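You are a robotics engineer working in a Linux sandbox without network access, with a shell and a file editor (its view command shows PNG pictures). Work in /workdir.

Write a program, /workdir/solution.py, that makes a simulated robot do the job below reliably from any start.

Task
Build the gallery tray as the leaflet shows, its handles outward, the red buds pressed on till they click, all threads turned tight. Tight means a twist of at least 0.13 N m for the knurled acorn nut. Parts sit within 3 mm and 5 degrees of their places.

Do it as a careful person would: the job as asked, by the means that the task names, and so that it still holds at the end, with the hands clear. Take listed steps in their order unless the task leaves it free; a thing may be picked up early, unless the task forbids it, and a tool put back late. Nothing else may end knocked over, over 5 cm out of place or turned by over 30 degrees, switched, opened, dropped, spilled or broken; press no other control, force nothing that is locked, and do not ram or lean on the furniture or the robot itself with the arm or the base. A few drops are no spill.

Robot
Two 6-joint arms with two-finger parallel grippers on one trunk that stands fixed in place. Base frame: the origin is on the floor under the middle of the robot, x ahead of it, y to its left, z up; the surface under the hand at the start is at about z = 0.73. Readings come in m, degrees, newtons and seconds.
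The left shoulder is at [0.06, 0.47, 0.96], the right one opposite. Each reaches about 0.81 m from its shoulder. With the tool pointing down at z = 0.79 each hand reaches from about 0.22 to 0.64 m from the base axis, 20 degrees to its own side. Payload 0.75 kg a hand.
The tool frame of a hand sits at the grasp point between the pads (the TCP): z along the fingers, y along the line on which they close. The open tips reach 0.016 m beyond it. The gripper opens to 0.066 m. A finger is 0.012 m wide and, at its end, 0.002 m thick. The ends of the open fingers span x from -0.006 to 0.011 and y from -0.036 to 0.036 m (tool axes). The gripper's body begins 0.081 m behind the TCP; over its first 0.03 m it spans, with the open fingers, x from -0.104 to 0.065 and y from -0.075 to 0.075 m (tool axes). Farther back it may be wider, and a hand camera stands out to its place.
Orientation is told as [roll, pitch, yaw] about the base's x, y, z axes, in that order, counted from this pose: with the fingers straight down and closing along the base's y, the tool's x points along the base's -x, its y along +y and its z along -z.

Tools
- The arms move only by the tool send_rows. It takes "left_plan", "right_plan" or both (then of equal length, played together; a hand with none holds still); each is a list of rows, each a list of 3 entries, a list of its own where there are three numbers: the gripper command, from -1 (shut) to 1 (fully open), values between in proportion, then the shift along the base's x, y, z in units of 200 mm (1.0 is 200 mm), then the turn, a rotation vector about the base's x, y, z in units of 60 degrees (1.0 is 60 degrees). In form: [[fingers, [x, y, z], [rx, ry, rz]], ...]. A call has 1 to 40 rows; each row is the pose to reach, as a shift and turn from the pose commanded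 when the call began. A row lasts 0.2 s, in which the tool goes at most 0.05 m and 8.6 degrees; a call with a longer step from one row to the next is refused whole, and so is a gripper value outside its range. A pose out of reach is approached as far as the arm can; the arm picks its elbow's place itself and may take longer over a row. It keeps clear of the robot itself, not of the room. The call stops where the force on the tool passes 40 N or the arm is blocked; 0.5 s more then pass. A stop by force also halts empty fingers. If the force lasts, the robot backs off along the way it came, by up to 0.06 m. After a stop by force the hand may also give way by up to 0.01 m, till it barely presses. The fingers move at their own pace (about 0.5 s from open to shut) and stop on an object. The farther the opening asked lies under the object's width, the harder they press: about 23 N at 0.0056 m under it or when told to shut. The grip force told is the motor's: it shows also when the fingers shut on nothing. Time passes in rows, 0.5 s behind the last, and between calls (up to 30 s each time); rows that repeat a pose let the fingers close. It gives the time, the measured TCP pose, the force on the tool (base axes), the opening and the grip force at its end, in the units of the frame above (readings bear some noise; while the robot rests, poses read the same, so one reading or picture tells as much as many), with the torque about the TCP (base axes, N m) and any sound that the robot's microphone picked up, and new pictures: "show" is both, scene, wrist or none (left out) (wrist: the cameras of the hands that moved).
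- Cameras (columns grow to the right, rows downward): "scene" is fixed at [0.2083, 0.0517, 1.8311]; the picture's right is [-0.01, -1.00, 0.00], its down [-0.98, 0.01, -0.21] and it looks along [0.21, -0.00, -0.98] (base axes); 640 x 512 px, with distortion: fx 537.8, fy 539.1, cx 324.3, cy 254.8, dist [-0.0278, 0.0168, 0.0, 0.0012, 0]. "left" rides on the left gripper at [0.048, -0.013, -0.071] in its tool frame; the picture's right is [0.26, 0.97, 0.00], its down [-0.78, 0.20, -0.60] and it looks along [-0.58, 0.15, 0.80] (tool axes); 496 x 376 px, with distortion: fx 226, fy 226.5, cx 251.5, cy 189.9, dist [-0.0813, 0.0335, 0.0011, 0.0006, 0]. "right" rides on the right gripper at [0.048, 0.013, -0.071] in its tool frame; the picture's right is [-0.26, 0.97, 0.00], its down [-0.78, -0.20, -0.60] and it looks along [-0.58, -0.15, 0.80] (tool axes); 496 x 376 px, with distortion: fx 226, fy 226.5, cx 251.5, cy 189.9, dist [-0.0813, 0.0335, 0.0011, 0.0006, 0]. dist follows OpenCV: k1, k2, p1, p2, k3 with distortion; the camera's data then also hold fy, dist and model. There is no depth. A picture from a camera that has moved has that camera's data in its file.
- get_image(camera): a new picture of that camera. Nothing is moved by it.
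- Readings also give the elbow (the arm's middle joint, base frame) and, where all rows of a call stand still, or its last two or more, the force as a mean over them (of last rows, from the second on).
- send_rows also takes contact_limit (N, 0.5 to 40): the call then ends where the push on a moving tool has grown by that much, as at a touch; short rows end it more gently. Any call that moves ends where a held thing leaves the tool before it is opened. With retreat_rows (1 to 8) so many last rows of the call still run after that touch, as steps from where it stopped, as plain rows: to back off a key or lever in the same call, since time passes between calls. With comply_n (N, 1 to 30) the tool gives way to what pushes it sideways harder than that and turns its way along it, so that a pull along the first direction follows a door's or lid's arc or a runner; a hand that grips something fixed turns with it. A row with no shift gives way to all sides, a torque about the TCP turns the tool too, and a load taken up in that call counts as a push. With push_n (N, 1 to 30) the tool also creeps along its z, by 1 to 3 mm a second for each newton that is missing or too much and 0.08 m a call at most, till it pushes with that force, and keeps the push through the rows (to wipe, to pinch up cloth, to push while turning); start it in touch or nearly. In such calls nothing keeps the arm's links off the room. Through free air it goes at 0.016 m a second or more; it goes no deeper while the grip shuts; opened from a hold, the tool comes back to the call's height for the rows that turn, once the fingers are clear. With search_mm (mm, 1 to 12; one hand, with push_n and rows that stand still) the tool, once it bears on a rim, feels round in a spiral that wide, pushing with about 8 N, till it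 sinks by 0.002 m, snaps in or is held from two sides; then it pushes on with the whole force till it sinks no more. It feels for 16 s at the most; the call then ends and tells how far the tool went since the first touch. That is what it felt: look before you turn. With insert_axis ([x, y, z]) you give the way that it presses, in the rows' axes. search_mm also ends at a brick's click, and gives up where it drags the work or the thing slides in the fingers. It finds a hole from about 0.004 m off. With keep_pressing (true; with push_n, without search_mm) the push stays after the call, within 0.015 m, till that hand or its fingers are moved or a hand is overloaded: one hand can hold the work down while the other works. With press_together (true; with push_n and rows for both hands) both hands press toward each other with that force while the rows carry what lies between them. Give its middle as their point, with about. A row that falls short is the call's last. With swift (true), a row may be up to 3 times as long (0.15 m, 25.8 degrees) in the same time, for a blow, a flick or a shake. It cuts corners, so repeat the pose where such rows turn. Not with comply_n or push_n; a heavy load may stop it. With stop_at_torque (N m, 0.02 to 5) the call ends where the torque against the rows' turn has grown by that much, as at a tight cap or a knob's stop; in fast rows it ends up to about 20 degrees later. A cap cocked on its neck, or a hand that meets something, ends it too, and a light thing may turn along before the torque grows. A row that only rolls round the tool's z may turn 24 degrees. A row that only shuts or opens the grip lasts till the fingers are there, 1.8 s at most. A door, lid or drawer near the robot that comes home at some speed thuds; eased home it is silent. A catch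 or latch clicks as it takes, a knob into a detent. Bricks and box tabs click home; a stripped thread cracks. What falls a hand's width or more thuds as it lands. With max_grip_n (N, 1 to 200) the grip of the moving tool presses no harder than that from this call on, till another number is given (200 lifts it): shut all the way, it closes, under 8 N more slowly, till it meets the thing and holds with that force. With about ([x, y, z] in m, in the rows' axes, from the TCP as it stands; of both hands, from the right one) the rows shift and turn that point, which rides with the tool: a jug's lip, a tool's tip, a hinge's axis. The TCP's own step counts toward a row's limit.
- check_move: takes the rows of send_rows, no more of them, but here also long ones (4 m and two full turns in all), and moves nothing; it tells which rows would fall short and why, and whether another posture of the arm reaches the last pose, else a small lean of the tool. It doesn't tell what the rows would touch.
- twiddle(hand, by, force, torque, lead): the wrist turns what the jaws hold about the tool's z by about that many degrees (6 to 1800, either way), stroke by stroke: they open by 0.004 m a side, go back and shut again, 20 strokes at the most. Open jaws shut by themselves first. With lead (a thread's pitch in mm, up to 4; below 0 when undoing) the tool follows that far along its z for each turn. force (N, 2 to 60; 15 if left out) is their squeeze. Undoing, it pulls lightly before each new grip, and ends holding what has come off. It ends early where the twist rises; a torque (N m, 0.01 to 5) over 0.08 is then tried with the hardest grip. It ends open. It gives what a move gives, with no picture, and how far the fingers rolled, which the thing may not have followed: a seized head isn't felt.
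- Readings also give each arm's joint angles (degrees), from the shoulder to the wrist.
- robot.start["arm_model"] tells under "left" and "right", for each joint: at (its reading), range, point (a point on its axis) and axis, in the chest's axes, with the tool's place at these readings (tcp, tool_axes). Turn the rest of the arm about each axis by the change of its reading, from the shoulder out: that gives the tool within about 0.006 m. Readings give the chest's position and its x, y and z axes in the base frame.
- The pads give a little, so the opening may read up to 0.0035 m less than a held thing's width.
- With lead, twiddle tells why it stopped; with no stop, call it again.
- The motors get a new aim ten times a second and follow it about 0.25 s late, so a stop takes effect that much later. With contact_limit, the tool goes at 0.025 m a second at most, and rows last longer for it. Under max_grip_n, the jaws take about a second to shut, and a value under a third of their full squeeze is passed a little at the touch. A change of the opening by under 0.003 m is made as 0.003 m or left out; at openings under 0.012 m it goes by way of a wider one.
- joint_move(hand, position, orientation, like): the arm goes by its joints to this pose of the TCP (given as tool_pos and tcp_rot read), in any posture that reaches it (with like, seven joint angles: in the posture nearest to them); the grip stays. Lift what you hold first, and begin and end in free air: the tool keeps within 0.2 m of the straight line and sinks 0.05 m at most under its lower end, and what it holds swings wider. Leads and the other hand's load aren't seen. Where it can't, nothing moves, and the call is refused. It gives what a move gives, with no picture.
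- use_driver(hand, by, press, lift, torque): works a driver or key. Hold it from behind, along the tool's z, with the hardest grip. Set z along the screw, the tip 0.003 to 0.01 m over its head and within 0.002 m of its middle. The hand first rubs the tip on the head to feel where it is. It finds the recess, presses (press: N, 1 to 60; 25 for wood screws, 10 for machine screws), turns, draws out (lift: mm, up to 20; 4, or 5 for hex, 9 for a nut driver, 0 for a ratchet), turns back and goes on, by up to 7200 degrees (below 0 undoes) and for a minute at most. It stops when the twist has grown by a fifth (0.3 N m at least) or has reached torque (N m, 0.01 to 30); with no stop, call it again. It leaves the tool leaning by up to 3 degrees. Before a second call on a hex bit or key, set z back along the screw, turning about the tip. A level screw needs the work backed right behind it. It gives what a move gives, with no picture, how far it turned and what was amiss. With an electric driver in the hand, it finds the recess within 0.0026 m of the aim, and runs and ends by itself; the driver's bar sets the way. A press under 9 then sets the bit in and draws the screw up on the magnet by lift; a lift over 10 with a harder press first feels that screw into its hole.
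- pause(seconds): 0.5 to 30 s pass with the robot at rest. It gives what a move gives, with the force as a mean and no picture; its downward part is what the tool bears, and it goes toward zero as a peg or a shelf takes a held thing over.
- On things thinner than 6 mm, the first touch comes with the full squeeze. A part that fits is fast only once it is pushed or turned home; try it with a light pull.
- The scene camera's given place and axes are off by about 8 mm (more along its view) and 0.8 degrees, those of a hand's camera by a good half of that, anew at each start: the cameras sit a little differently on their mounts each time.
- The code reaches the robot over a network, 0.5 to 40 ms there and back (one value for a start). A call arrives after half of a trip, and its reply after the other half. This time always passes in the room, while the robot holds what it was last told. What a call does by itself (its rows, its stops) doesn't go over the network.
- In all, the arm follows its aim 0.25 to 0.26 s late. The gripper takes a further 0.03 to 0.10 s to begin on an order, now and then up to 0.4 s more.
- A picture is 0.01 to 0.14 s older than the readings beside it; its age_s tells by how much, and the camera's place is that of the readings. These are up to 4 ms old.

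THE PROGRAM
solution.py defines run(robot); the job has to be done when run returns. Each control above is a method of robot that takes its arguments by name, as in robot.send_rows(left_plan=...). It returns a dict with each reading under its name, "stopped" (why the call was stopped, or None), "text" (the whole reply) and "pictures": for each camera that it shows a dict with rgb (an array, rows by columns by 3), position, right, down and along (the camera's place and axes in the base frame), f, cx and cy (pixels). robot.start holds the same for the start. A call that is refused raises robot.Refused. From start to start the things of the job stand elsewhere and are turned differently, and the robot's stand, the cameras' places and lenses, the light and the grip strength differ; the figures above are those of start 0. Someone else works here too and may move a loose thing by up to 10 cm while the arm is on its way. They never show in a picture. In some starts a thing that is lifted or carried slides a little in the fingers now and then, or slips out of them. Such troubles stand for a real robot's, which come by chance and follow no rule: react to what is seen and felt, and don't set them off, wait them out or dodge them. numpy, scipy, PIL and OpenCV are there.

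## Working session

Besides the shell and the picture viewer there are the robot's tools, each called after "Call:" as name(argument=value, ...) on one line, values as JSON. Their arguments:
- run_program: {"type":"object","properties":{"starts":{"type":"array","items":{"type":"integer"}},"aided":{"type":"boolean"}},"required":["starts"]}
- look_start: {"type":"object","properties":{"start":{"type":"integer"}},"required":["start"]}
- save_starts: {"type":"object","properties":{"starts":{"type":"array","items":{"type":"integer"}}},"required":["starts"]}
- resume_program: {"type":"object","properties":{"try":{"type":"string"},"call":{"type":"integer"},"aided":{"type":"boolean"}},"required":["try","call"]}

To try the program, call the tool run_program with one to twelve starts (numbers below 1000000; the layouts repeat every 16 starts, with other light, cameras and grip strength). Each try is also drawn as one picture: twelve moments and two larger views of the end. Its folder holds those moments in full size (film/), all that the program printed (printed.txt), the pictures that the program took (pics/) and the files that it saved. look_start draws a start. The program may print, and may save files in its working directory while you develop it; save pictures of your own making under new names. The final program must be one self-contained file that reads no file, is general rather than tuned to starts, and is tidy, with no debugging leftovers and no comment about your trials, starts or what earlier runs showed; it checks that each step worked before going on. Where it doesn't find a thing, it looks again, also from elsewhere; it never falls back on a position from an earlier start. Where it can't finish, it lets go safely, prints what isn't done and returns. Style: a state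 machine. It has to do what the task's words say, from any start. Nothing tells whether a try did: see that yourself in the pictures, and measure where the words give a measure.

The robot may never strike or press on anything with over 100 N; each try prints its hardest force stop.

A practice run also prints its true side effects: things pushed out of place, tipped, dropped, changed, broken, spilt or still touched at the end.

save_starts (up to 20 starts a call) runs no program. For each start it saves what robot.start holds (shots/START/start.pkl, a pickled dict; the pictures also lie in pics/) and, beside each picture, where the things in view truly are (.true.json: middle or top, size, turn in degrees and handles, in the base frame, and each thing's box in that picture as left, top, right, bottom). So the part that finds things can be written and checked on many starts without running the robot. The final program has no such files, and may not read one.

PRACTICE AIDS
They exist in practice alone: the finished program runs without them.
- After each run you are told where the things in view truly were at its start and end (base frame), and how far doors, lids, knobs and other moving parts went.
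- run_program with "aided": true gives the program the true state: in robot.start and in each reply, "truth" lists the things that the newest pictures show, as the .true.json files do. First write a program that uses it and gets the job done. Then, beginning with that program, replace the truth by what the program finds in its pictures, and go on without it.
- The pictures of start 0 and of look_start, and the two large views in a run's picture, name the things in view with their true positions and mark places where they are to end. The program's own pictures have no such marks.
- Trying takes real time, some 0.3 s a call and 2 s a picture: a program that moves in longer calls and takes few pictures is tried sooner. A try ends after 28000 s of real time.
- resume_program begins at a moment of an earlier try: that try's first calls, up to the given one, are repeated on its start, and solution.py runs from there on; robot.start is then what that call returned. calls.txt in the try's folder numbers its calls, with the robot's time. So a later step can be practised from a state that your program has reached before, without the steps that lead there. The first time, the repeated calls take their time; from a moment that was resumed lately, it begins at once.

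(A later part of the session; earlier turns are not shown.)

```bash
cd /workdir; ls -la; ls runs
```

```text
total 136
drwxr-xr-x  8 agent agent  4096 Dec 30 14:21 .
drwxr-xr-x 22 root  root   4096 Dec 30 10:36 ..
drwxr-xr-x  2 agent agent  4096 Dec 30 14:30 __pycache__
-rw-r--r--  1 agent agent  5497 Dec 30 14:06 arm.py
-rw-r--r--  1 agent agent  1737 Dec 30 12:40 base0.py
-rw-r--r--  1 agent agent  5356 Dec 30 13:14 efit.py
-rw-r--r--  1 agent agent  2289 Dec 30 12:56 fing0.py
-rw-r--r--  1 agent agent  1590 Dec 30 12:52 g0.py
-rw-r--r--  1 agent agent  1191 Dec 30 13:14 kin.py
-rw-r--r--  1 agent agent  1465 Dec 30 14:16 lay.py
-rw-r--r--  1 agent agent 11702 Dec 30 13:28 mdl.py
-rw-r--r--  1 agent agent   594 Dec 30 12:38 mont.py
drwxr-xr-x  2 agent agent  4096 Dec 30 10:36 pics
drwxr-xr-x 31 agent agent  4096 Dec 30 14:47 runs
drwxr-xr-x 18 agent agent  4096 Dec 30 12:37 shots
-rw-r--r--  1 agent agent   834 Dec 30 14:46 solution.py
drwxr-xr-x  3 agent agent  4096 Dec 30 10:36 start0
-rw-r--r--  1 agent agent  1026 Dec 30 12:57 t1.py
-rw-r--r--  1 agent agent   913 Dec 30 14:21 t10.py
-rw-r--r--  1 agent agent  3128 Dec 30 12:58 t2.py
-rw-r--r--  1 agent agent  2639 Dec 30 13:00 t3.py
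-rw-r--r--  1 agent agent  1215 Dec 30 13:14 t4.py
-rw-r--r--  1 agent agent  2427 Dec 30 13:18 t5.py
-rw-r--r--  1 agent agent   598 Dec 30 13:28 t6.py
-rw-r--r--  1 agent agent  1075 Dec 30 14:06 t7.py
-rw-r--r--  1 agent agent  2083 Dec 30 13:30 t8.py
-rw-r--r--  1 agent agent  1255 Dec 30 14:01 t9.py
drwxr-xr-x  2 agent agent  4096 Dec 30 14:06 v
-rw-r--r--  1 agent agent  2692 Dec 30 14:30 xp.py
002_start1
003_start0
004_start16
004_start17
004_start18
004_start19
005_start20
005_start21
005_start22
005_start23
005_start24
005_start25
005_start26
005_start27
005_start28
005_start29
005_start30
005_start31
006_start0
007_start0
008_start0
009_start0
010_start16
011_start16
012_start16
013_start16
014_start16
015_start16
016_start16
```

```bash
cd /workdir; cat arm.py; cat xp.py; cat solution.py
```

```text
import numpy as np, cv2
from scipy.spatial.transform import Rotation
MM=1e-3;DEG=np.pi/180
DOWN=np.diag([-1.,1,-1])
def rv(w): return cv2.Rodrigues(np.asarray(w,float))[0]
def logr(R): return Rotation.from_matrix(R).as_rotvec()
def Ry(a): c,s=np.cos(a),np.sin(a);return np.array([[c,0,s],[0,1,0],[-s,0,c]])
def Rz(a): c,s=np.cos(a),np.sin(a);return np.array([[c,-s,0],[s,c,0],[0,0,1]])
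LINKS=np.array([[0,0,0],[.0595,0,.3],[0,0,.2],[0,0,.1],[0,0,.1048],[0,0,.095]])
QLO=np.array([-170,-95,32,-120,12,-168])*DEG;QHI=np.array([170,67,165,120,120,168])*DEG
class Kin:
    def __init__(s,h): s.h=h;s.s=-1 if h=='left' else 1;s.sh=np.array([.06,-s.s*.47,.96])
    def chain(s,q):
        R=np.eye(3);p=s.sh;A=[];P=[]
        for a,ax,d in zip(q,'zyyzyz',LINKS):
            A.append(R[:,2]*s.s if ax=='z' else R[:,1]);P.append(p);R=R@(Rz(s.s*a) if ax=='z' else Ry(a));p=p+R@d
        return R,p,np.array(A),np.array(P)
    def fk(s,q): return s.chain(q)[:2]
    def ik(s,R,p,near=None):
        w=p-.1998*R[:,2]-s.sh;az=np.arctan2(w[1],w[0]);r=np.hypot(w[0],w[1]);D=np.hypot(r,w[2]);a=np.hypot(.0595,.3);b=.3
        ph=np.arctan2(r,w[2]);t1=ph-np.arccos(np.clip((a*a+D*D-b*b)/(2*a*D),-1,1));t2=ph+np.arccos(np.clip((b*b+D*D-a*a)/(2*b*D),-1,1))
        W=(Rz(az)@Ry(t2)).T@R;q2=t1-np.arctan2(.0595,.3)
        q=np.array([s.s*az,q2,t2-q2,s.s*np.arctan2(W[1,2],W[0,2]),np.arccos(np.clip(W[2,2],-1,1)),s.s*np.arctan2(W[2,1],-W[2,0])])
        if near is not None: q[5]+=2*np.pi*np.round((near[5]-q[5])/2/np.pi)
        return q
    def margin(s,q): return min((q-QLO).min(),(QHI-q).min())
class Arm(Kin):
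    def __init__(s,bot,h):
        super().__init__(h);s.bot=bot;s.grip=1.;s.off=np.zeros(9);s.read();s.cmd=s.fk(s.raw);s.mid=np.zeros(6)
    def read(s):
        r=s.bot.last;h=s.h;p=np.array(r[h+'_tool_pos']);R=Rotation.from_euler('xyz',r[h+'_tcp_rot'],degrees=True).as_matrix()@DOWN
        q=np.delete(r[h+'_joint angles'],2)*DEG;R1,p1,A,P=s.chain(q)
        J=np.r_[np.cross(A,p1-P).T/.0001,A.T/(.06*DEG),np.eye(6)/(.04*DEG)]
        s.raw=q+np.linalg.lstsq(J,np.r_[(p-p1)/.0001,logr(R@R1.T)/(.06*DEG),np.zeros(6)],rcond=None)[0]
        s.opening=r[h+'_opening'];s.force=np.array(r[h+'_force'])
    @property
    def R(s): return s.fk(s.raw+s.off[:6])[0]
    @property
    def p(s): return s.fk(s.raw+s.off[:6])[1]+s.off[6:]
    def solve(s,R,p,near=None): return s.ik(R,p-s.off[6:],near)-s.off[:6]
    def play(s,q):
        p=s.fk(q)[1]-s.sh;return np.array([.31,max(1.85*np.hypot(p[0],p[1])-.26,.25),.36,.25,.05,.35])*DEG
    def send(s,poses,grips=None,**k):
        R0,p0=s.cmd
        rows=[[float(s.grip if grips is None else grips[i]),((p-p0)/.2).tolist(),(logr(R@R0.T)/(60*DEG)).tolist()] for i,(R,p) in enumerate(poses)]
        r=s.bot.call('send_rows',**{s.h+'_plan':rows},**k);s.read()
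        s.cmd=poses[-1]
        if r['stopped']: s.resync()
        return r
    def resync(s): s.read();s.cmd=s.fk(s.raw);s.mid[:]=0
    def follow(s,Q,**k):
        q0=s.raw.copy();play=s.play(Q[-1]);side=np.clip((s.ik(*s.cmd,q0)+s.mid-q0)/play,-1,1);C=[]
        dead=np.array([.04,.04,.05,.08,.06,.1])*DEG
        for i,(a,b) in enumerate(zip(Q[:-1],Q[1:])):
            ahead=Q[min(i+3,len(Q)-1)]-Q[max(min(i,len(Q)-4),0)];side=np.where(abs(ahead)>dead,np.sign(ahead),side*.5);C.append(b-s.mid+side*play)
        poses=[s.fk(c) for c in C]
        for i in range(0,len(poses),20):
            r=s.send(poses[i:i+20],**k)
            if r['stopped']: return r
        e=s.raw-C[-1];gain=np.where(abs(Q[-1]-q0).max()>2*DEG,1,.6)
        s.mid=np.where(abs(side)==1,s.mid+gain*(e+side*play-s.mid),np.clip(s.mid,e-1.2*play,e+1.2*play))
        return r
    def path(s,R,p,speed=.04):
        q1=s.solve(R,p);assert s.margin(q1)>-8*DEG,np.degrees(q1)
        p0=s.fk(s.raw)[1];R1,p1=s.fk(q1);L=np.linalg.norm(p1-p0);qs=[s.raw+(q1-s.raw)*t for t in np.linspace(0,1,7)];Rs=[s.fk(q)[0] for q in qs]
        turn=sum(np.linalg.norm(logr(a@b.T)) for a,b in zip(Rs[:-1],Rs[1:]))
        n=max(L/speed,turn/(6.5*DEG)*min(.03/speed,2) if speed<.03 else turn/(6.5*DEG))
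        if n<1 and L<.006: f=[.7,1]
        else: n0=int(np.ceil(n))+2;v=np.minimum(np.minimum(np.arange(1,n0+1)/1.6,np.arange(n0,0,-1)**1.5/4),1);f=np.cumsum(v)/v.sum()
        Q=[s.raw]
        for t in f:
            qi=s.raw+(q1-s.raw)*t;Q.append(s.ik(s.fk(qi)[0],p0+(p1-p0)*t,qi))
        return np.array(Q)
    def line(s,R,p,speed=.04,**k): return s.follow(s.path(R,np.array(p,float),speed),**k)
    def settle(s,R,p,tol=.8*MM,tries=4,speed=.04):
        for i in range(tries):
            if np.linalg.norm((p-s.p)*[1,1,.5])<tol and np.linalg.norm(logr(R@s.R.T))<tol/.06: break
            s.line(R,p,speed)
        return i
    def fingers(s,width=None,**k):
        s.grip=-1. if width is None else float(np.clip(width/.033-1,-1,1));return s.send([s.cmd],**k)
class Bot:
    def __init__(s,robot):
        s.r=robot;s.last=robot.start;s.log=[('start',None,None,None,{a:b for a,b in s.last.items() if a!='pictures'})];s.arms={h:Arm(s,h) for h in('left','right')}
    def call(s,name,**k):
        s.last=getattr(s.r,name)(**k);s.log.append((name,None,None,k,{a:b for a,b in s.last.items() if a!='pictures'}))
        if s.last.get('stopped'): print('stop:',s.last['stopped'])
        return s.last
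    def pic(s,c,tag=''):
        r=s.r.get_image(camera=c);s.log.append(('pic',c,tag,r,{a:b for a,b in s.last.items() if a!='pictures'}));return r
    def save(s):
        import pickle;pickle.dump(s.log,open('log.pkl','wb'))
import pickle,os,time
from arm import *
np.set_printoptions(linewidth=250,suppress=True,precision=2)
def setup(robot):
    b=Bot(robot);n=int(os.getcwd().split('start')[-1].split('_')[0]);O=pickle.load(open('/workdir/v/off.pkl','rb'))
    for h,a in b.arms.items():
        a.off=O[n,h][0];a.grip=-1. if robot.start[h+'_finger_force']>3 else a.opening/.033-1
    return b,b.arms['left'],b.arms['right']
def T(yaw,tilt=0,side=0): return Rz(yaw*DEG)@Ry(-tilt*DEG)@rv([side*DEG,0,0])@DOWN
def truth(b,name,near=None,cam='scene'):
    r=b.pic(cam);L=[t for t in r['truth'] if name in t['name']]
    if near is not None: L.sort(key=lambda t:np.linalg.norm(np.array(t['centre'])[:2]-np.array(near)[:2]))
    t=L[0] if L else None
    if t: print('   truth',name,t['centre'],t['yaw'],t['tilt'])
    return t
def st(a,tag=''): r=a.bot.last;print(tag,'t',r['t'],(a.p*1e3).round(1),'F',r[a.h+'_force'],'T',r[a.h+'_wrist_torque'],'open',r[a.h+'_opening'],r[a.h+'_finger_force'])
def said(b): print('   text:',[l for l in b.last['text'].split('\n') if not l.startswith(('left_','right_','chest','t:','left joints','right joints'))])
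def hit(a,pic,uv,z):
    import g0
    n=int(os.getcwd().split('start')[-1].split('_')[0]);he=pickle.load(open('/workdir/v/off.pkl','rb'))[n,a.h][1]
    c=g0.Cam(pic['pictures'][a.h]);c.R=a.R@he[0];c.c=a.p+a.R@he[1];return c.hit(np.array(uv,float),z)
UP=np.array([0,0,1.])
def unit(v): return v/np.linalg.norm(v)
def stand(a,base,ax,dest,zc=.010,width=.032,alphas=(48,40,32,-38,-30)):
    b=a.bot;c=np.cross(UP,ax);best=None
    for al in alphas:
        z=-(np.cos(al*DEG)*UP+np.sin(abs(al)*DEG)*ax);y=c if (np.cross(c,z)[2]<0)==(al>0) else -c;R=np.c_[np.cross(y,z),y,z];g=np.array([.0045,0,.011])
        p=base+ax*zc-R@g;m=a.margin(a.solve(R,p));fin=min(90-abs(al),36 if al>0 else 48);R2=rv(-c*(abs(al)+fin)*DEG)@R
        for yaw in range(-180,180,15):
            R3=Rz(yaw*DEG)@R2;p3=np.array(dest)+[0,0,zc+.002]-R3@g;m3=min(a.margin(a.solve(R3,p3)),m,.15)-.01*abs(a.solve(R3,p3)-a.solve(R,p)).max()-.001*(90-abs(al)-fin)
            if best is None or m3>best[0]: best=(m3,R,p,R3,p3,al,yaw)
    m,R,p,R3,p3,al,yaw=best;print('stand',m,al,yaw,a.solve(R,p)/DEG,a.solve(R3,p3)/DEG)
    a.grip=width/.033-1;a.line(R,p-R[:,2]*.03+[0,0,.06]);a.line(R,p-R[:,2]*.022);a.settle(R,p-R[:,2]*.022);b.pic(a.h);a.line(R,p,.008);st(a,'at');print((a.p-p)*1e3);a.fingers();st(a,'shut');b.pic(a.h)
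    a.line(R,p+[0,0,.07]);a.line(R3,p3+[0,0,.07]);b.pic(a.h);a.line(R3,p3+[0,0,.008]);a.settle(R3,p3+[0,0,.008]);a.line(R3,p3-[0,0,.002],.004);st(a,'set');print((a.p-p3)*1e3);b.pic(a.h)
    a.fingers(width);a.line(R3,p3-R3[:,2]*.03+[0,0,.01],.015);b.pic(a.h);a.line(R3,a.p+[0,0,.05])
import sys; sys.path.insert(0,'/workdir')
from xp import *
def run(robot):
    b,a,r=setup(robot);h='left';R=T(-45)
    p=np.array([.383,.011,.759]);a.grip=.0
    a.line(R,[.39,.2,.88]);a.line(R,p+[0,0,.1]);a.line(R,p+[0,0,.028]);a.settle(R,p+[0,0,.028]);b.pic(h);a.line(R,p,.008);st(a,'down');a.fingers();st(a,'shut');g=a.p-[.383,.011,.74];print(g*1e3);b.pic(h)
    a.line(R,p+[0,0,.10]);g[:2]=0
    S=np.array([.495,.156,.818])
    p=S+g+[0,0,.004];a.line(R,p+[0,0,.01]);a.settle(R,p,.0005,6);st(a,'over');b.pic(h);truth(b,'nut',S,h)
    a.line(R,p-[0,0,.007],.003);st(a,'on');truth(b,'nut',S,h)
    a.line(R,p-[0,0,.011],.003);st(a,'on2');truth(b,'nut',S,h)
    for k in range(3):
        b.call('twiddle',hand=h,by=720,lead=1.,force=15,torque=.2);a.resync();said(b);st(a,'tw');truth(b,'nut',S,h);truth(b,'frame',S,h)
    b.save()
```

```bash
cd /workdir; cat mdl.py; cat efit.py
```

```text
"""dev models: parametric, mm in spec, metres outside"""
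import numpy as np, cv2
from g0 import *
MM=1e-3
def unit(v): return v/np.maximum(np.linalg.norm(v,axis=-1,keepdims=True),1e-12)
def rrect_sdf(p,a,b,r):
    qx=np.abs(p[...,0])-(a-r);qy=np.abs(p[...,1])-(b-r)
    return np.hypot(np.maximum(qx,0),np.maximum(qy,0))+np.minimum(np.maximum(qx,qy),0)-r
def rrect_pts(a,b,r,z,n):
    nx,ny,na=n;P=[];T=[];D=[]
    for k,(cx,cy) in enumerate(((1,1),(-1,1),(-1,-1),(1,-1))):
        t=(k+(np.arange(na)+.5)/na)*np.pi/2
        P.append(np.c_[cx*(a-r)+r*np.cos(t),cy*(b-r)+r*np.sin(t)]);T.append(np.c_[-np.sin(t),np.cos(t)]);D.append(np.full(na,r*np.pi/2/na))
        m=nx if k%2==0 else ny
        if m==0: continue
        s=1-2*(np.arange(m)+.5)/m
        if k%2==0: P.append(np.c_[cx*(a-r)*s,np.full(m,cy*b)]);T.append(np.tile([-cx,0],(m,1)));D.append(np.full(m,2*(a-r)/m))
        else: P.append(np.c_[np.full(m,cx*a),cy*(b-r)*s]);T.append(np.tile([0,-cy],(m,1)));D.append(np.full(m,2*(b-r)/m))
    P=np.concatenate(P);T=np.concatenate(T)
    return np.c_[P,np.full(len(P),z)],np.c_[T,np.zeros(len(P))],np.concatenate(D)
def circ(x,y,z,r,n=20):
    t=(np.arange(n)+.5)*2*np.pi/n
    return np.c_[x+r*np.cos(t),y+r*np.sin(t),np.full(n,z)],np.c_[-np.sin(t),np.cos(t),0*t],np.full(n,2*np.pi*r/n)
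class Slab:
    def __init__(s,tag,outer,z0,z1,inner=None,holes=(),n=(60,40,5),cls=(0,0),hcls=None,noedge=()):
        s.tag,s.outer,s.inner,s.holes,s.z0,s.z1,s.n,s.cls,s.hcls=tag,outer,inner,holes,z0,z1,n,cls,hcls
        s.lo=np.array([-outer[0],-outer[1],z0]);s.hi=np.array([outer[0],outer[1],z1]);s.noedge=noedge;s.steps=max(6,int((z1-z0)*2.2))
    def side(s,p):
        d=rrect_sdf(p,*s.outer)
        if s.inner: d=np.maximum(d,-rrect_sdf(p,*s.inner))
        for x,y,r in s.holes: d=np.maximum(d,r-np.hypot(p[...,0]-x,p[...,1]-y))
        return d
    def sdf(s,p): return np.maximum(s.side(p),np.maximum(s.z0-p[...,2],p[...,2]-s.z1))
    def curves(s,eye):
        out=[]
        for nm,z in (('t',s.z1),('b',s.z0)):
            out.append((s.tag+'o'+nm,*rrect_pts(*s.outer,z,s.n)))
            if s.inner: out.append((s.tag+'i'+nm,*rrect_pts(*s.inner,z,s.n)))
            for x,y,r in s.holes: out.append((s.tag+'h'+nm,*circ(x,y,z,r,14)))
        return [o for o in out if o[0][len(s.tag):] not in s.noedge]
class Lathe:
    def __init__(s,tag,prof,rings=(),at=(0,0),bore=None,cls=(0,0),ns=4):
        s.tag,s.prof,s.rings,s.at,s.bore,s.cls,s.ns=tag,np.array(prof,float),rings,np.array([*at,0.]),bore,cls,ns
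        r=s.prof[:,0].max();s.z0,s.z1=s.prof[0,1],s.prof[-1,1];s.lo=s.at+[-r,-r,s.z0];s.hi=s.at+[r,r,s.z1];s.steps=28
    def side(s,p):
        r=np.hypot(p[...,0]-s.at[0],p[...,1]-s.at[1]);d=r-np.interp(p[...,2],s.prof[:,1],s.prof[:,0])
        if s.bore: d=np.maximum(d,np.minimum(s.bore[0]-r,s.bore[1]-p[...,2]))
        return d
    def sdf(s,p): return np.maximum(s.side(p),np.maximum(s.z0-p[...,2],p[...,2]-s.z1))
    def curves(s,eye):
        out=[(s.tag+'r%d'%i,*circ(*s.at[:2],z,r,28 if r>5 else 14)) for i,(r,z) in enumerate(s.rings)]
        e=eye-s.at;rho=np.hypot(e[0],e[1]);ph=np.arctan2(e[1],e[0])
        a=s.prof[:-1];b=s.prof[1:];f=(np.arange(s.ns)+.5)/s.ns
        q=(a[:,None]+(b-a)[:,None]*f[None,:,None]).reshape(-1,2);d=np.repeat(b-a,s.ns,0);L=np.hypot(*d.T)
        nr,nz=d[:,1]/L,-d[:,0]/L
        c=(q[:,0]-nz/np.maximum(nr,1e-6)*(e[2]-q[:,1]))/rho
        ok=np.abs(c)<0.98
        for sg in (1,-1):
            t=ph+sg*np.arccos(c.clip(-1,1))
            P=np.c_[q[:,0]*np.cos(t),q[:,0]*np.sin(t),q[:,1]]+s.at
            N=np.c_[nr*np.cos(t),nr*np.sin(t),nz]
            out.append((s.tag+'s',P,unit(np.cross(N,P-eye)),L/s.ns*ok))
        return out
class Tube:
    def __init__(s,tag,path,rad,cls):
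        s.tag,s.path,s.rad,s.cls=tag,path,rad,(cls,cls);s.lo=path.min(0)-rad.max();s.hi=path.max(0)+rad.max();s.steps=40;s.z0=-99;s.z1=99
    def sdf(s,p):
        d=np.full(p.shape[:-1],1e3,p.dtype)
        for a,b,r in zip(s.path[:-1],s.path[1:],(s.rad[1:]+s.rad[:-1])/2):
            v=b-a;t=(((p-a)@v)/(v@v)).clip(0,1);d=np.minimum(d,np.linalg.norm(p-a-t[...,None]*v,axis=-1)-r)
        return d
    side=sdf
    def curves(s,eye):
        m=(s.path[1:]+s.path[:-1])/2;v=np.diff(s.path,axis=0);N=unit(np.cross(v,m-eye));r=((s.rad[1:]+s.rad[:-1])/2)[:,None]
        return [(s.tag+'s',m+sg*N*r,unit(v),np.linalg.norm(v,axis=1)) for sg in (1,-1)]
CL=dict(other=0,finger=1,mat=2,frame=3,frame_s=4,stud=5,plate=6,rim=7,rail=8,rail_s=9,handle=10,handle_s=11,bal=12,bal_e=13,ros=14,ros_e=15,nut=16,nut_e=17,bud=18,bud_e=19,dome=20)
G=dict(sx=111.,sy=45.,my=71.,
 fa=120.,fb=80.,fr=10.,fia=102.,fib=62.,fir=3.,fz0=12.,fz1=20.,ftx=108.,fty=68.,ftr=7.,
 st_r=2.5,st_R=3.0,st_z=66.,ms_r=2.5,ms_z=74.,
 pa=132.5,pb=92.5,pr=5.,pw=2.5,pz=3.,ph=3.3,
 ra=124.,rb=79.,rr=10.,ria=98.,rib=62.,rir=3.,rh=3.3,
 ha=9.,hb=54.,hr=8.9,hz=4.,hh=3.3,lx0=1.,ly=24.,lx=35.,lz=24.,lr=3.3,lr2=5.,
 b_f=3.,b_nr=6.2,b_nz=5.,b_r1=7.6,b_r2=8.2,b_r3=7.6,b_nr2=6.2,b_h=3.6,o_h=3.6,
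 n_r=9.4,n_z=15.,n_z2=16.,n_dr=6.,n_d1=5.3,n_d2=3.4,n_h=3.,
 u_r0=7.5,u_r1=8.5,u_r2=7.8,u_r3=5.5,u_r4=2.5,u_z=21.,u_h=3.,
 ma=435.,mb=165.,mw=4.)
G.update(sx=112.,sy=45.,my=72.,fr=12.,fia=104.,fib=64.,fir=5.,fz0=14.,fz1=22.,ftx=109.,fty=69.,ftr=9.,st_r=2.5,st_R=2.9,st_z=66.5,ms_r=2.5,ms_z=75.5,
 pr=5.,pw=2.,pz=2.,ph=3.5,rr=10.,ria=104.,rib=65.,rir=5.,rh=3.4,ha=9.3,hb=54.3,hr=8.,hz=8.,hh=3.3,lx0=4.,ly=24.,lx=31.,lz=20.,lr=3.,lr2=4.5,
 b_h=3.6,o_h=3.6,u_r0=7.6,u_r1=8.,u_r2=7.2,u_r3=5.,u_r4=2.5,u_z=20.,ma=438.,mb=164.,mw=4.)
def studs(g): return [(g['sx'],g['sy']),(-g['sx'],g['sy']),(-g['sx'],-g['sy']),(g['sx'],-g['sy']),(0,g['my']),(0,-g['my'])]
def build(g):
    S=studs(g);M={}
    M['frame']=[Slab('f',(g['fa'],g['fb'],g['fr']),g['fz0'],g['fz1'],(g['fia'],g['fib'],g['fir']),cls=(3,4))]
    for k,p in enumerate(S):
        if k<4: M['frame'].append(Lathe('st',[(g['st_r'],g['fz1']),(g['st_r'],(g['fz1']+g['st_z'])/2),(g['st_r'],g['st_z']-.3),(g['st_R'],g['st_z']),(g['st_R'],76.8),(2.,78)],rings=[(2.,78)],at=p,cls=(5,5)))
        else: M['frame'].append(Lathe('ms',[(g['ms_r'],g['fz1']),(g['ms_r'],45),(g['ms_r'],g['ms_z']-1.2),(1.5,g['ms_z'])],rings=[(1.5,g['ms_z'])],at=p,cls=(5,5)))
    for sx in (1,-1):
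        for sy in (1,-1):
            r=g['ftr'];M['frame'].append(Lathe('ft',[(r*.5,0),(r*.87,3),(r,6),(r*.87,9),(r*.6,g['fz0'])],at=(sx*g['ftx'],sy*g['fty']),cls=(4,4),ns=2))
    M['plate']=[Slab('p',(g['pa']-1,g['pb']-1,g['pr']),0,g['pz'],holes=[(*p,g['ph']) for p in S],cls=(6,6),noedge=('ot','ob')),
                Slab('w',(g['pa'],g['pb'],g['pr']),0,14,(g['pa']-g['pw'],g['pb']-g['pw'],max(g['pr']-g['pw'],.5)),cls=(7,7),noedge=('ib',))]
    M['rail']=[Slab('r',(g['ra'],g['rb'],g['rr']),0,8,(g['ria'],g['rib'],g['rir']),[(*p,g['rh']) for p in S],cls=(8,9))]
    t=np.linspace(0,np.pi,21)
    path=np.c_[g['lx0']+g['lx']*np.sin(t),g['ly']*np.cos(t),g['hz']+g['lz']*np.sin(t)]
    M['handle']=[Slab('h',(g['ha'],g['hb'],g['hr']),0,g['hz'],holes=[(0,g['sy'],g['hh']),(0,-g['sy'],g['hh'])],n=(0,30,6),cls=(10,11)),
                 Tube('l',path,g['lr']+(g['lr2']-g['lr'])*np.sin(t)**4,11)]
    f=g['b_f']
    M['baluster']=[Lathe('b',[(8.5,0),(8.5,f),(g['b_nr'],g['b_nz']),(g['b_r1'],10),(g['b_r2'],15),(g['b_r3'],20),(g['b_nr2'],30-g['b_nz']),(8.5,30-f),(8.5,30)],
                   rings=[(8.5,0),(8.5,30),(g['b_h'],0),(g['b_h'],30),(8.5,f),(8.5,30-f)],bore=(g['b_h'],99),cls=(13,12))]
    M['rosette']=[Lathe('o',[(12,0),(12,8)],rings=[(12,0),(12,8),(g['o_h'],0),(g['o_h'],8)],bore=(g['o_h'],99),cls=(15,14))]
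    M['nut']=[Lathe('n',[(g['n_r'],0),(g['n_r'],g['n_z']/2),(g['n_r'],g['n_z']),(g['n_dr'],g['n_z2']),(g['n_d1'],20),(g['n_d2'],22.6),(.3,24)],rings=[(g['n_r'],0),(g['n_r'],g['n_z']),(g['n_h'],0)],bore=(g['n_h'],12),cls=(17,16))]
    z=g['u_z']
    M['bud']=[Lathe('u',[(g['u_r0'],0),(g['u_r1'],.3*z),(g['u_r2'],.55*z),(g['u_r3'],.8*z),(g['u_r4'],.94*z),(.3,z)],rings=[(g['u_r0'],0),(g['u_h'],0)],bore=(g['u_h'],12),cls=(19,18))]
    M['mat']=[Slab('m',(g['ma'],g['mb'],.5),-10,0,n=(160,60,1),cls=(2,0)),Slab('mi',(g['ma']-g['mw'],g['mb']-g['mw'],.5),-1,0,n=(160,60,1),cls=(2,2),noedge=('ob',))]
    return M
class Body:
    def __init__(s,kind,p,R): s.kind,s.p,s.R=kind,np.array(p,float),R;s.p0=s.p.copy();s.R0=R.copy()
    def local(s,P): return (P-s.p)@s.R/MM
    def world(s,q): return s.p+q@s.R.T*MM
NAMES={'enamel bud':('bud',(0,0,10)),'cast foot frame':('frame',(0,0,39)),'chased oblong plate':('plate',(0,0,7)),'gallery rail':('rail',(0,0,4)),'scroll handle':('handle',(15.2,0,16.4)),'baluster':('baluster',(0,0,15)),'rosette':('rosette',(0,0,4)),'knurled acorn nut':('nut',(0,0,12))}
def span(sol,o,d):
    with np.errstate(divide='ignore',invalid='ignore'):
        a=(sol.lo-o)/d;b=(sol.hi-o)/d
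    return np.minimum(a,b).max(-1),np.maximum(a,b).min(-1)
def hidden(M,bodies,eye,P):
    hid=np.zeros(len(P),bool)
    for b in bodies:
        o=b.local(eye);d=b.local(P)-o;L=np.linalg.norm(d,axis=1);d=d/L[:,None]
        for sol in M[b.kind]:
            t0,t1=span(sol,o,d);t1=np.minimum(t1,L-.3);t0=np.maximum(t0,0)
            k=np.flatnonzero((t1>t0)&~hid)
            if len(k):
                t=t0[k,None]+(t1-t0)[k,None]*(np.arange(sol.steps)+.5)/sol.steps
                hid[k]=(sol.sdf(o+t[...,None]*d[k,None])<-.12).any(1)
    return hid
def samples(M,b,eye):
    C=sum([s.curves(b.local(eye)) for s in M[b.kind]],[])
    return b.world(np.concatenate([c[1] for c in C])),np.concatenate([c[2] for c in C])@b.R.T,np.concatenate([c[3] for c in C])*MM,np.concatenate([[c[0]]*len(c[1]) for c in C])
FO=np.array([(9.1,16.16),(17.0,-25.),(18.7,-36.8),(20.9,-40.2),(25.4,-44.7),(27.4,-48),(27.9,-52),(26.5,-55.5),(24.1,-58),(20,-59.7),(20,-85),(-20,-85),(-20,-59),(-24.5,-56),(-25.5,-52),(-.72,16.23)])
FI=np.array([(2.5,-2.5),(7.1,-23.4),(11.4,-44),(19.6,-53),(19.5,-55.4),(17.6,-56.2),(-16.9,-55.8)])
_m=np.zeros((1200,800),'u1');cv2.fillPoly(_m,[np.round((FO+[40,95])*10).astype('i4')],1);cv2.fillPoly(_m,[np.round((FI+[40,95])*10).astype('i4')],0)
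FSD=(cv2.distanceTransform(1-_m,2,5)-cv2.distanceTransform(_m,2,5))/10
class Finger:
    """finger at +y*sg, origin at half the opening"""
    def __init__(s,sg,grow=0.):
        s.sg=sg;s.grow=grow;s.tag='F';s.cls=(1,1);s.lo=np.array([-27,-1 if sg>0 else -36,-85.]);s.hi=np.array([30,36 if sg>0 else 1,17.]);s.steps=70;s.z0=-99;s.z1=99
    def sdf(s,p):
        y=p[...,1]*s.sg;z=p[...,2];inner=y-.1*(16-z)
        d=FSD[((z+95)*10).astype(int).clip(0,1199),((p[...,0]+40)*10).astype(int).clip(0,799)]
        g=s.grow*np.clip((16-z)/50,0.1,1)
        return np.maximum(np.maximum(d-g*np.clip(inner/8+(z<-35),0.15,1),-inner-g*.5*(z<-35)),y-np.minimum(2.09+.435*(16-z),31)-g*2)
    side=sdf
    def curves(s,eye):
        out=[]
        def seg(a,b,n,back=False):
            f=((np.arange(n)+.5)/n)[:,None];q=np.array(a)*(1-f)+np.array(b)*f
            y=2.09+.435*(16-q[:,1]) if back else .1*(16-q[:,1])
            P=np.c_[q[:,0],y*s.sg,q[:,1]];out.append(('F',P,np.tile(unit(P[-1]-P[0]),(n,1)),np.full(n,np.linalg.norm(P[1]-P[0]))))
        seg(FO[-1],FO[-1]+(FO[-2]-FO[-1])*.8,40);seg(FO[0],FO[-1],6);seg(FO[0],FO[0]+np.array([5.,-25]),20,True)
        return out
_build=build
def build(g):
    M=_build(g);M['f+']=[Finger(1)];M['f-']=[Finger(-1)];M['F+']=[Finger(1,1.5)];M['F-']=[Finger(-1,1.5)];return M
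def nominal(h):
    s=1 if h=='left' else -1
    r=unit(np.array([.2558*s,.9667,0]));a=np.array([-.5768,.1526*s,.8025]);a=unit(a-r*(a@r))
    return np.c_[r,np.cross(a,r),a],np.array([.048,-.0127*s,-.0711])
def fingers(c,big=False):
    Rt=c.R@c.he[0].T;pt=c.c-Rt@c.he[1];w=c.st[c.name+'_opening']/2
    return [Body(('F' if big else 'f')+k,pt+Rt[:,1]*w*s,Rt) for k,s in(('+',1),('-',-1))]
from mdl import *
def prep(c):
    if hasattr(c,'gx'): return
    im=cv2.GaussianBlur(c.rgb.astype('f4')/255*.8,(0,0),.7)
    im=np.dstack([im.mean(2),1.5*(im[...,0]-im[...,1]),1.2*(im[...,1]-im[...,2])])
    c.gx=cv2.Scharr(im,-1,1,0)/32;c.gy=cv2.Scharr(im,-1,0,1)/32
def drop(c):
    for k in('gx','gy'):
        if hasattr(c,k): delattr(c,k)
def edge_at(c,uv,n):
    u=uv[...,0].astype('f4');v=uv[...,1].astype('f4')
    g=cv2.remap(c.gx,u,v,cv2.INTER_LINEAR)*n[...,:1]+cv2.remap(c.gy,u,v,cv2.INTER_LINEAR)*n[...,1:]
    return np.sqrt((g*g).sum(-1))
def visible(M,c,b,occ,gap=3.):
    P,T,D,tag=samples(M,b,c.c);Q=(P-c.c)@c.R;uv=c.pc(Q);t=(c.proj(P+T*1e-4)-uv)/1e-4;s=np.linalg.norm(t,axis=1)+1e-9
    H,W=c.rgb.shape[:2]
    ok=(Q[:,2]>.02)&(Q[:,2]<.6)&(np.hypot(Q[:,0],Q[:,1])<1.6*Q[:,2])&(uv[:,0]>2)&(uv[:,0]<W-3)&(uv[:,1]>2)&(uv[:,1]<H-3)&(D>0)
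    cum=np.floor(np.cumsum(np.minimum(s*D/gap,1)*ok));ok&=np.diff(np.r_[0,cum])>0
    k=np.flatnonzero(ok);k=k[~hidden(M,occ,c.c,P[k])]
    n=np.c_[t[k,1],-t[k,0]]/s[k,None]
    return k,P[k],n,tag[k]
def match(c,P,n,L):
    uv=c.proj(P);o=np.arange(-L-1,L+1.01,.5)
    e=edge_at(c,uv[:,None]+o[None,:,None]*n[:,None],n[:,None])
    pk=(e[:,1:-1]>=e[:,:-2])&(e[:,1:-1]>e[:,2:])&(e[:,1:-1]>.008)
    sc=pk*np.minimum(e[:,1:-1],.05)**.7*np.exp(-.5*(o[1:-1]/(L*.6))**2)
    j=sc.argmax(1)+1;i=np.arange(len(P));a,b,d=e[i,j-1],e[i,j],e[i,j+1]
    off=o[j]+.25*(a-d)/np.minimum(a-2*b+d,-1e-9)
    ok=sc.max(1)>0
    return np.where(ok,off,0),ok*np.minimum(b/.03,1)
def grad(c,P,n):
    uv=c.proj(P);return np.stack([((c.proj(P+e*1e-5)-uv)*n).sum(1)/1e-5 for e in np.eye(3)],1)
def gather(M,c,bodies,occ,gap=3.):
    V=[visible(M,c,b,occ,gap) for b in bodies]
    return np.concatenate([v[1] for v in V]),np.concatenate([v[2] for v in V]),np.concatenate([np.full(len(v[0]),i) for i,v in enumerate(V)]),V
def fit_cam(M,c,bodies,occ,Ls=(4,3,2,1.5),sp=.008,sr=.1):
    prep(c);c1,R1=c.c.copy(),c.R.copy()
    for it,L in enumerate(Ls):
        if it in(0,2): P,n,_,_=gather(M,c,bodies,occ(c))
        if len(P)<10: return 0,0
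        off,w=match(c,P,n,L);g=grad(c,P,n);J=-np.c_[g,np.cross(P-c.c,g)];x=np.zeros(6)
        pr=np.r_[[1/sp]*3,[1/sr]*3];x0=np.r_[c1-c.c,Rot.from_matrix(R1@c.R.T).as_rotvec()]
        for k in range(4):
            r=off-J@x;ww=w/(1+(r/(L*.3))**2)
            x=np.linalg.solve(J.T@(J*ww[:,None])+np.diag(pr**2),J.T@(ww*off)+pr**2*x0)
        c.c=c.c+x[:3];c.R=rv(x[3:])@c.R
    r=off-J@x;inl=(w>0)&(np.abs(r)<.7)
    c.H=(J[inl].T@J[inl])
    return inl.mean(),inl.sum()
def coarse(M,c,bodies,occ,rng=5.,top=3):
    prep(c);P,n,_,_=gather(M,c,bodies,occ,5.)
    if len(P)<10: return []
    a=np.radians(np.arange(-rng,rng+.01,.5));W=np.stack(np.meshgrid(a,a,a[::2],indexing='ij'),-1);sh=W.shape[:3]
    Rs=Rot.from_rotvec(W.reshape(-1,3)).as_matrix().astype('f4');k=np.linspace(0,len(P)-1,min(len(P),260)).astype(int)
    Q=((P[k]-c.c)@c.R).astype('f4');uv=c.pc(np.einsum('nj,kji->kni',Q,Rs))
    ang=np.round(np.arctan2(n[k,1],n[k,0])/np.pi*8).astype(int)%8
    E=np.stack([cv2.GaussianBlur(cv2.dilate(np.minimum(np.sqrt(((c.gx*np.cos(t)+c.gy*np.sin(t))**2).sum(-1)),.05).astype('f4'),np.ones((2,2))),(0,0),1.) for t in np.arange(8)*np.pi/8])
    H,Wd=E.shape[1:];sc=E[ang[None],uv[...,1].round().astype(int).clip(0,H-1),uv[...,0].round().astype(int).clip(0,Wd-1)].mean(1).reshape(sh)
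    from scipy.ndimage import maximum_filter
    i=np.flatnonzero((sc==maximum_filter(sc,3)).ravel());i=i[np.argsort(-sc.ravel()[i])[:top]]
    return [c.R@Rs[j].astype(float) for j in i]
def draw(M,c,bodies,occ,s=2):
    im=cv2.resize(c.rgb[...,::-1],None,fx=s,fy=s,interpolation=cv2.INTER_CUBIC)
    P,n,_,_=gather(M,c,bodies,occ,2.)
    for u in (c.proj(P)+.5)*s-.5: cv2.circle(im,(int(u[0]*16),int(u[1]*16)),8,(255,255,0),-1,16,4)
    return im
def tool(c): return rpy2R(c.st[c.name+'_tcp_rot']),np.array(c.st[c.name+'_tool_pos'])
def handeye(M,L):
    h=L[0].name;R,p=nominal(h);import copy
    L=[copy.copy(c) for c in L if c.st[h+'_opening']>.015][::3][:8]
    def fb(c): return [Body('f'+k,[0,c.st[h+'_opening']/2*s,0],np.eye(3)) for k,s in(('+',1),('-',-1))]
    for c in L: prep(c);c.R,c.c=R,p;c.S=gather(M,c,fb(c),[],4.)[:2]
    a=np.arange(-12,12.1,1.)*MM;D=np.stack(np.meshgrid(a,a,a),-1).reshape(-1,3)
    sc=0
    for c in L[:4]:
        P,n=c.S;sc=sc+np.minimum(edge_at(c,c.proj(P[None]-D[:,None]),n[None]),.06).sum(1)
    p1=p+D[sc.argmax()];R1=R
    for Lw in(3,3,2,2,1.5,1.5):
        A=np.diag(np.r_[[1/.005]*3,[1/.004]*3]**2)*10;b=A@np.r_[p-p1,Rot.from_matrix(R@R1.T).as_rotvec()];rs=[]
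        for c in L:
            c.R,c.c=R1,p1;P,n=gather(M,c,fb(c),[],4.)[:2];off,w=match(c,P,n,Lw);w=w/(1+(off/(.4*Lw))**2);g=grad(c,P,n);J=-np.c_[g,np.cross(P-c.c,g)]
            A+=J.T@(J*w[:,None]);b+=J.T@(w*off);rs+=list(off[w>0])
        x=np.linalg.solve(A,b);p1=p1+x[:3];R1=rv(x[3:])@R1
    print(h,'he',((p1-p)*1000).round(1),np.degrees(Rot.from_matrix(R1@R.T).as_rotvec()).round(2),np.median(np.abs(rs)).round(2))
    return R1,p1
def truth_bodies(c):
    B=[]
    for t in c.truth:
        if t['name'] not in NAMES: continue
        k,off=NAMES[t['name']];R=Rz(t['yaw'])
        if t['tilt']>1 and k!='frame': continue
        if t['tilt']>1:
            d=np.radians(t['tilt']);R=rv([0,d,0])@R
        B.append(Body(k,np.array(t['centre'])-R@np.array(off)*MM,R))
    return B
```

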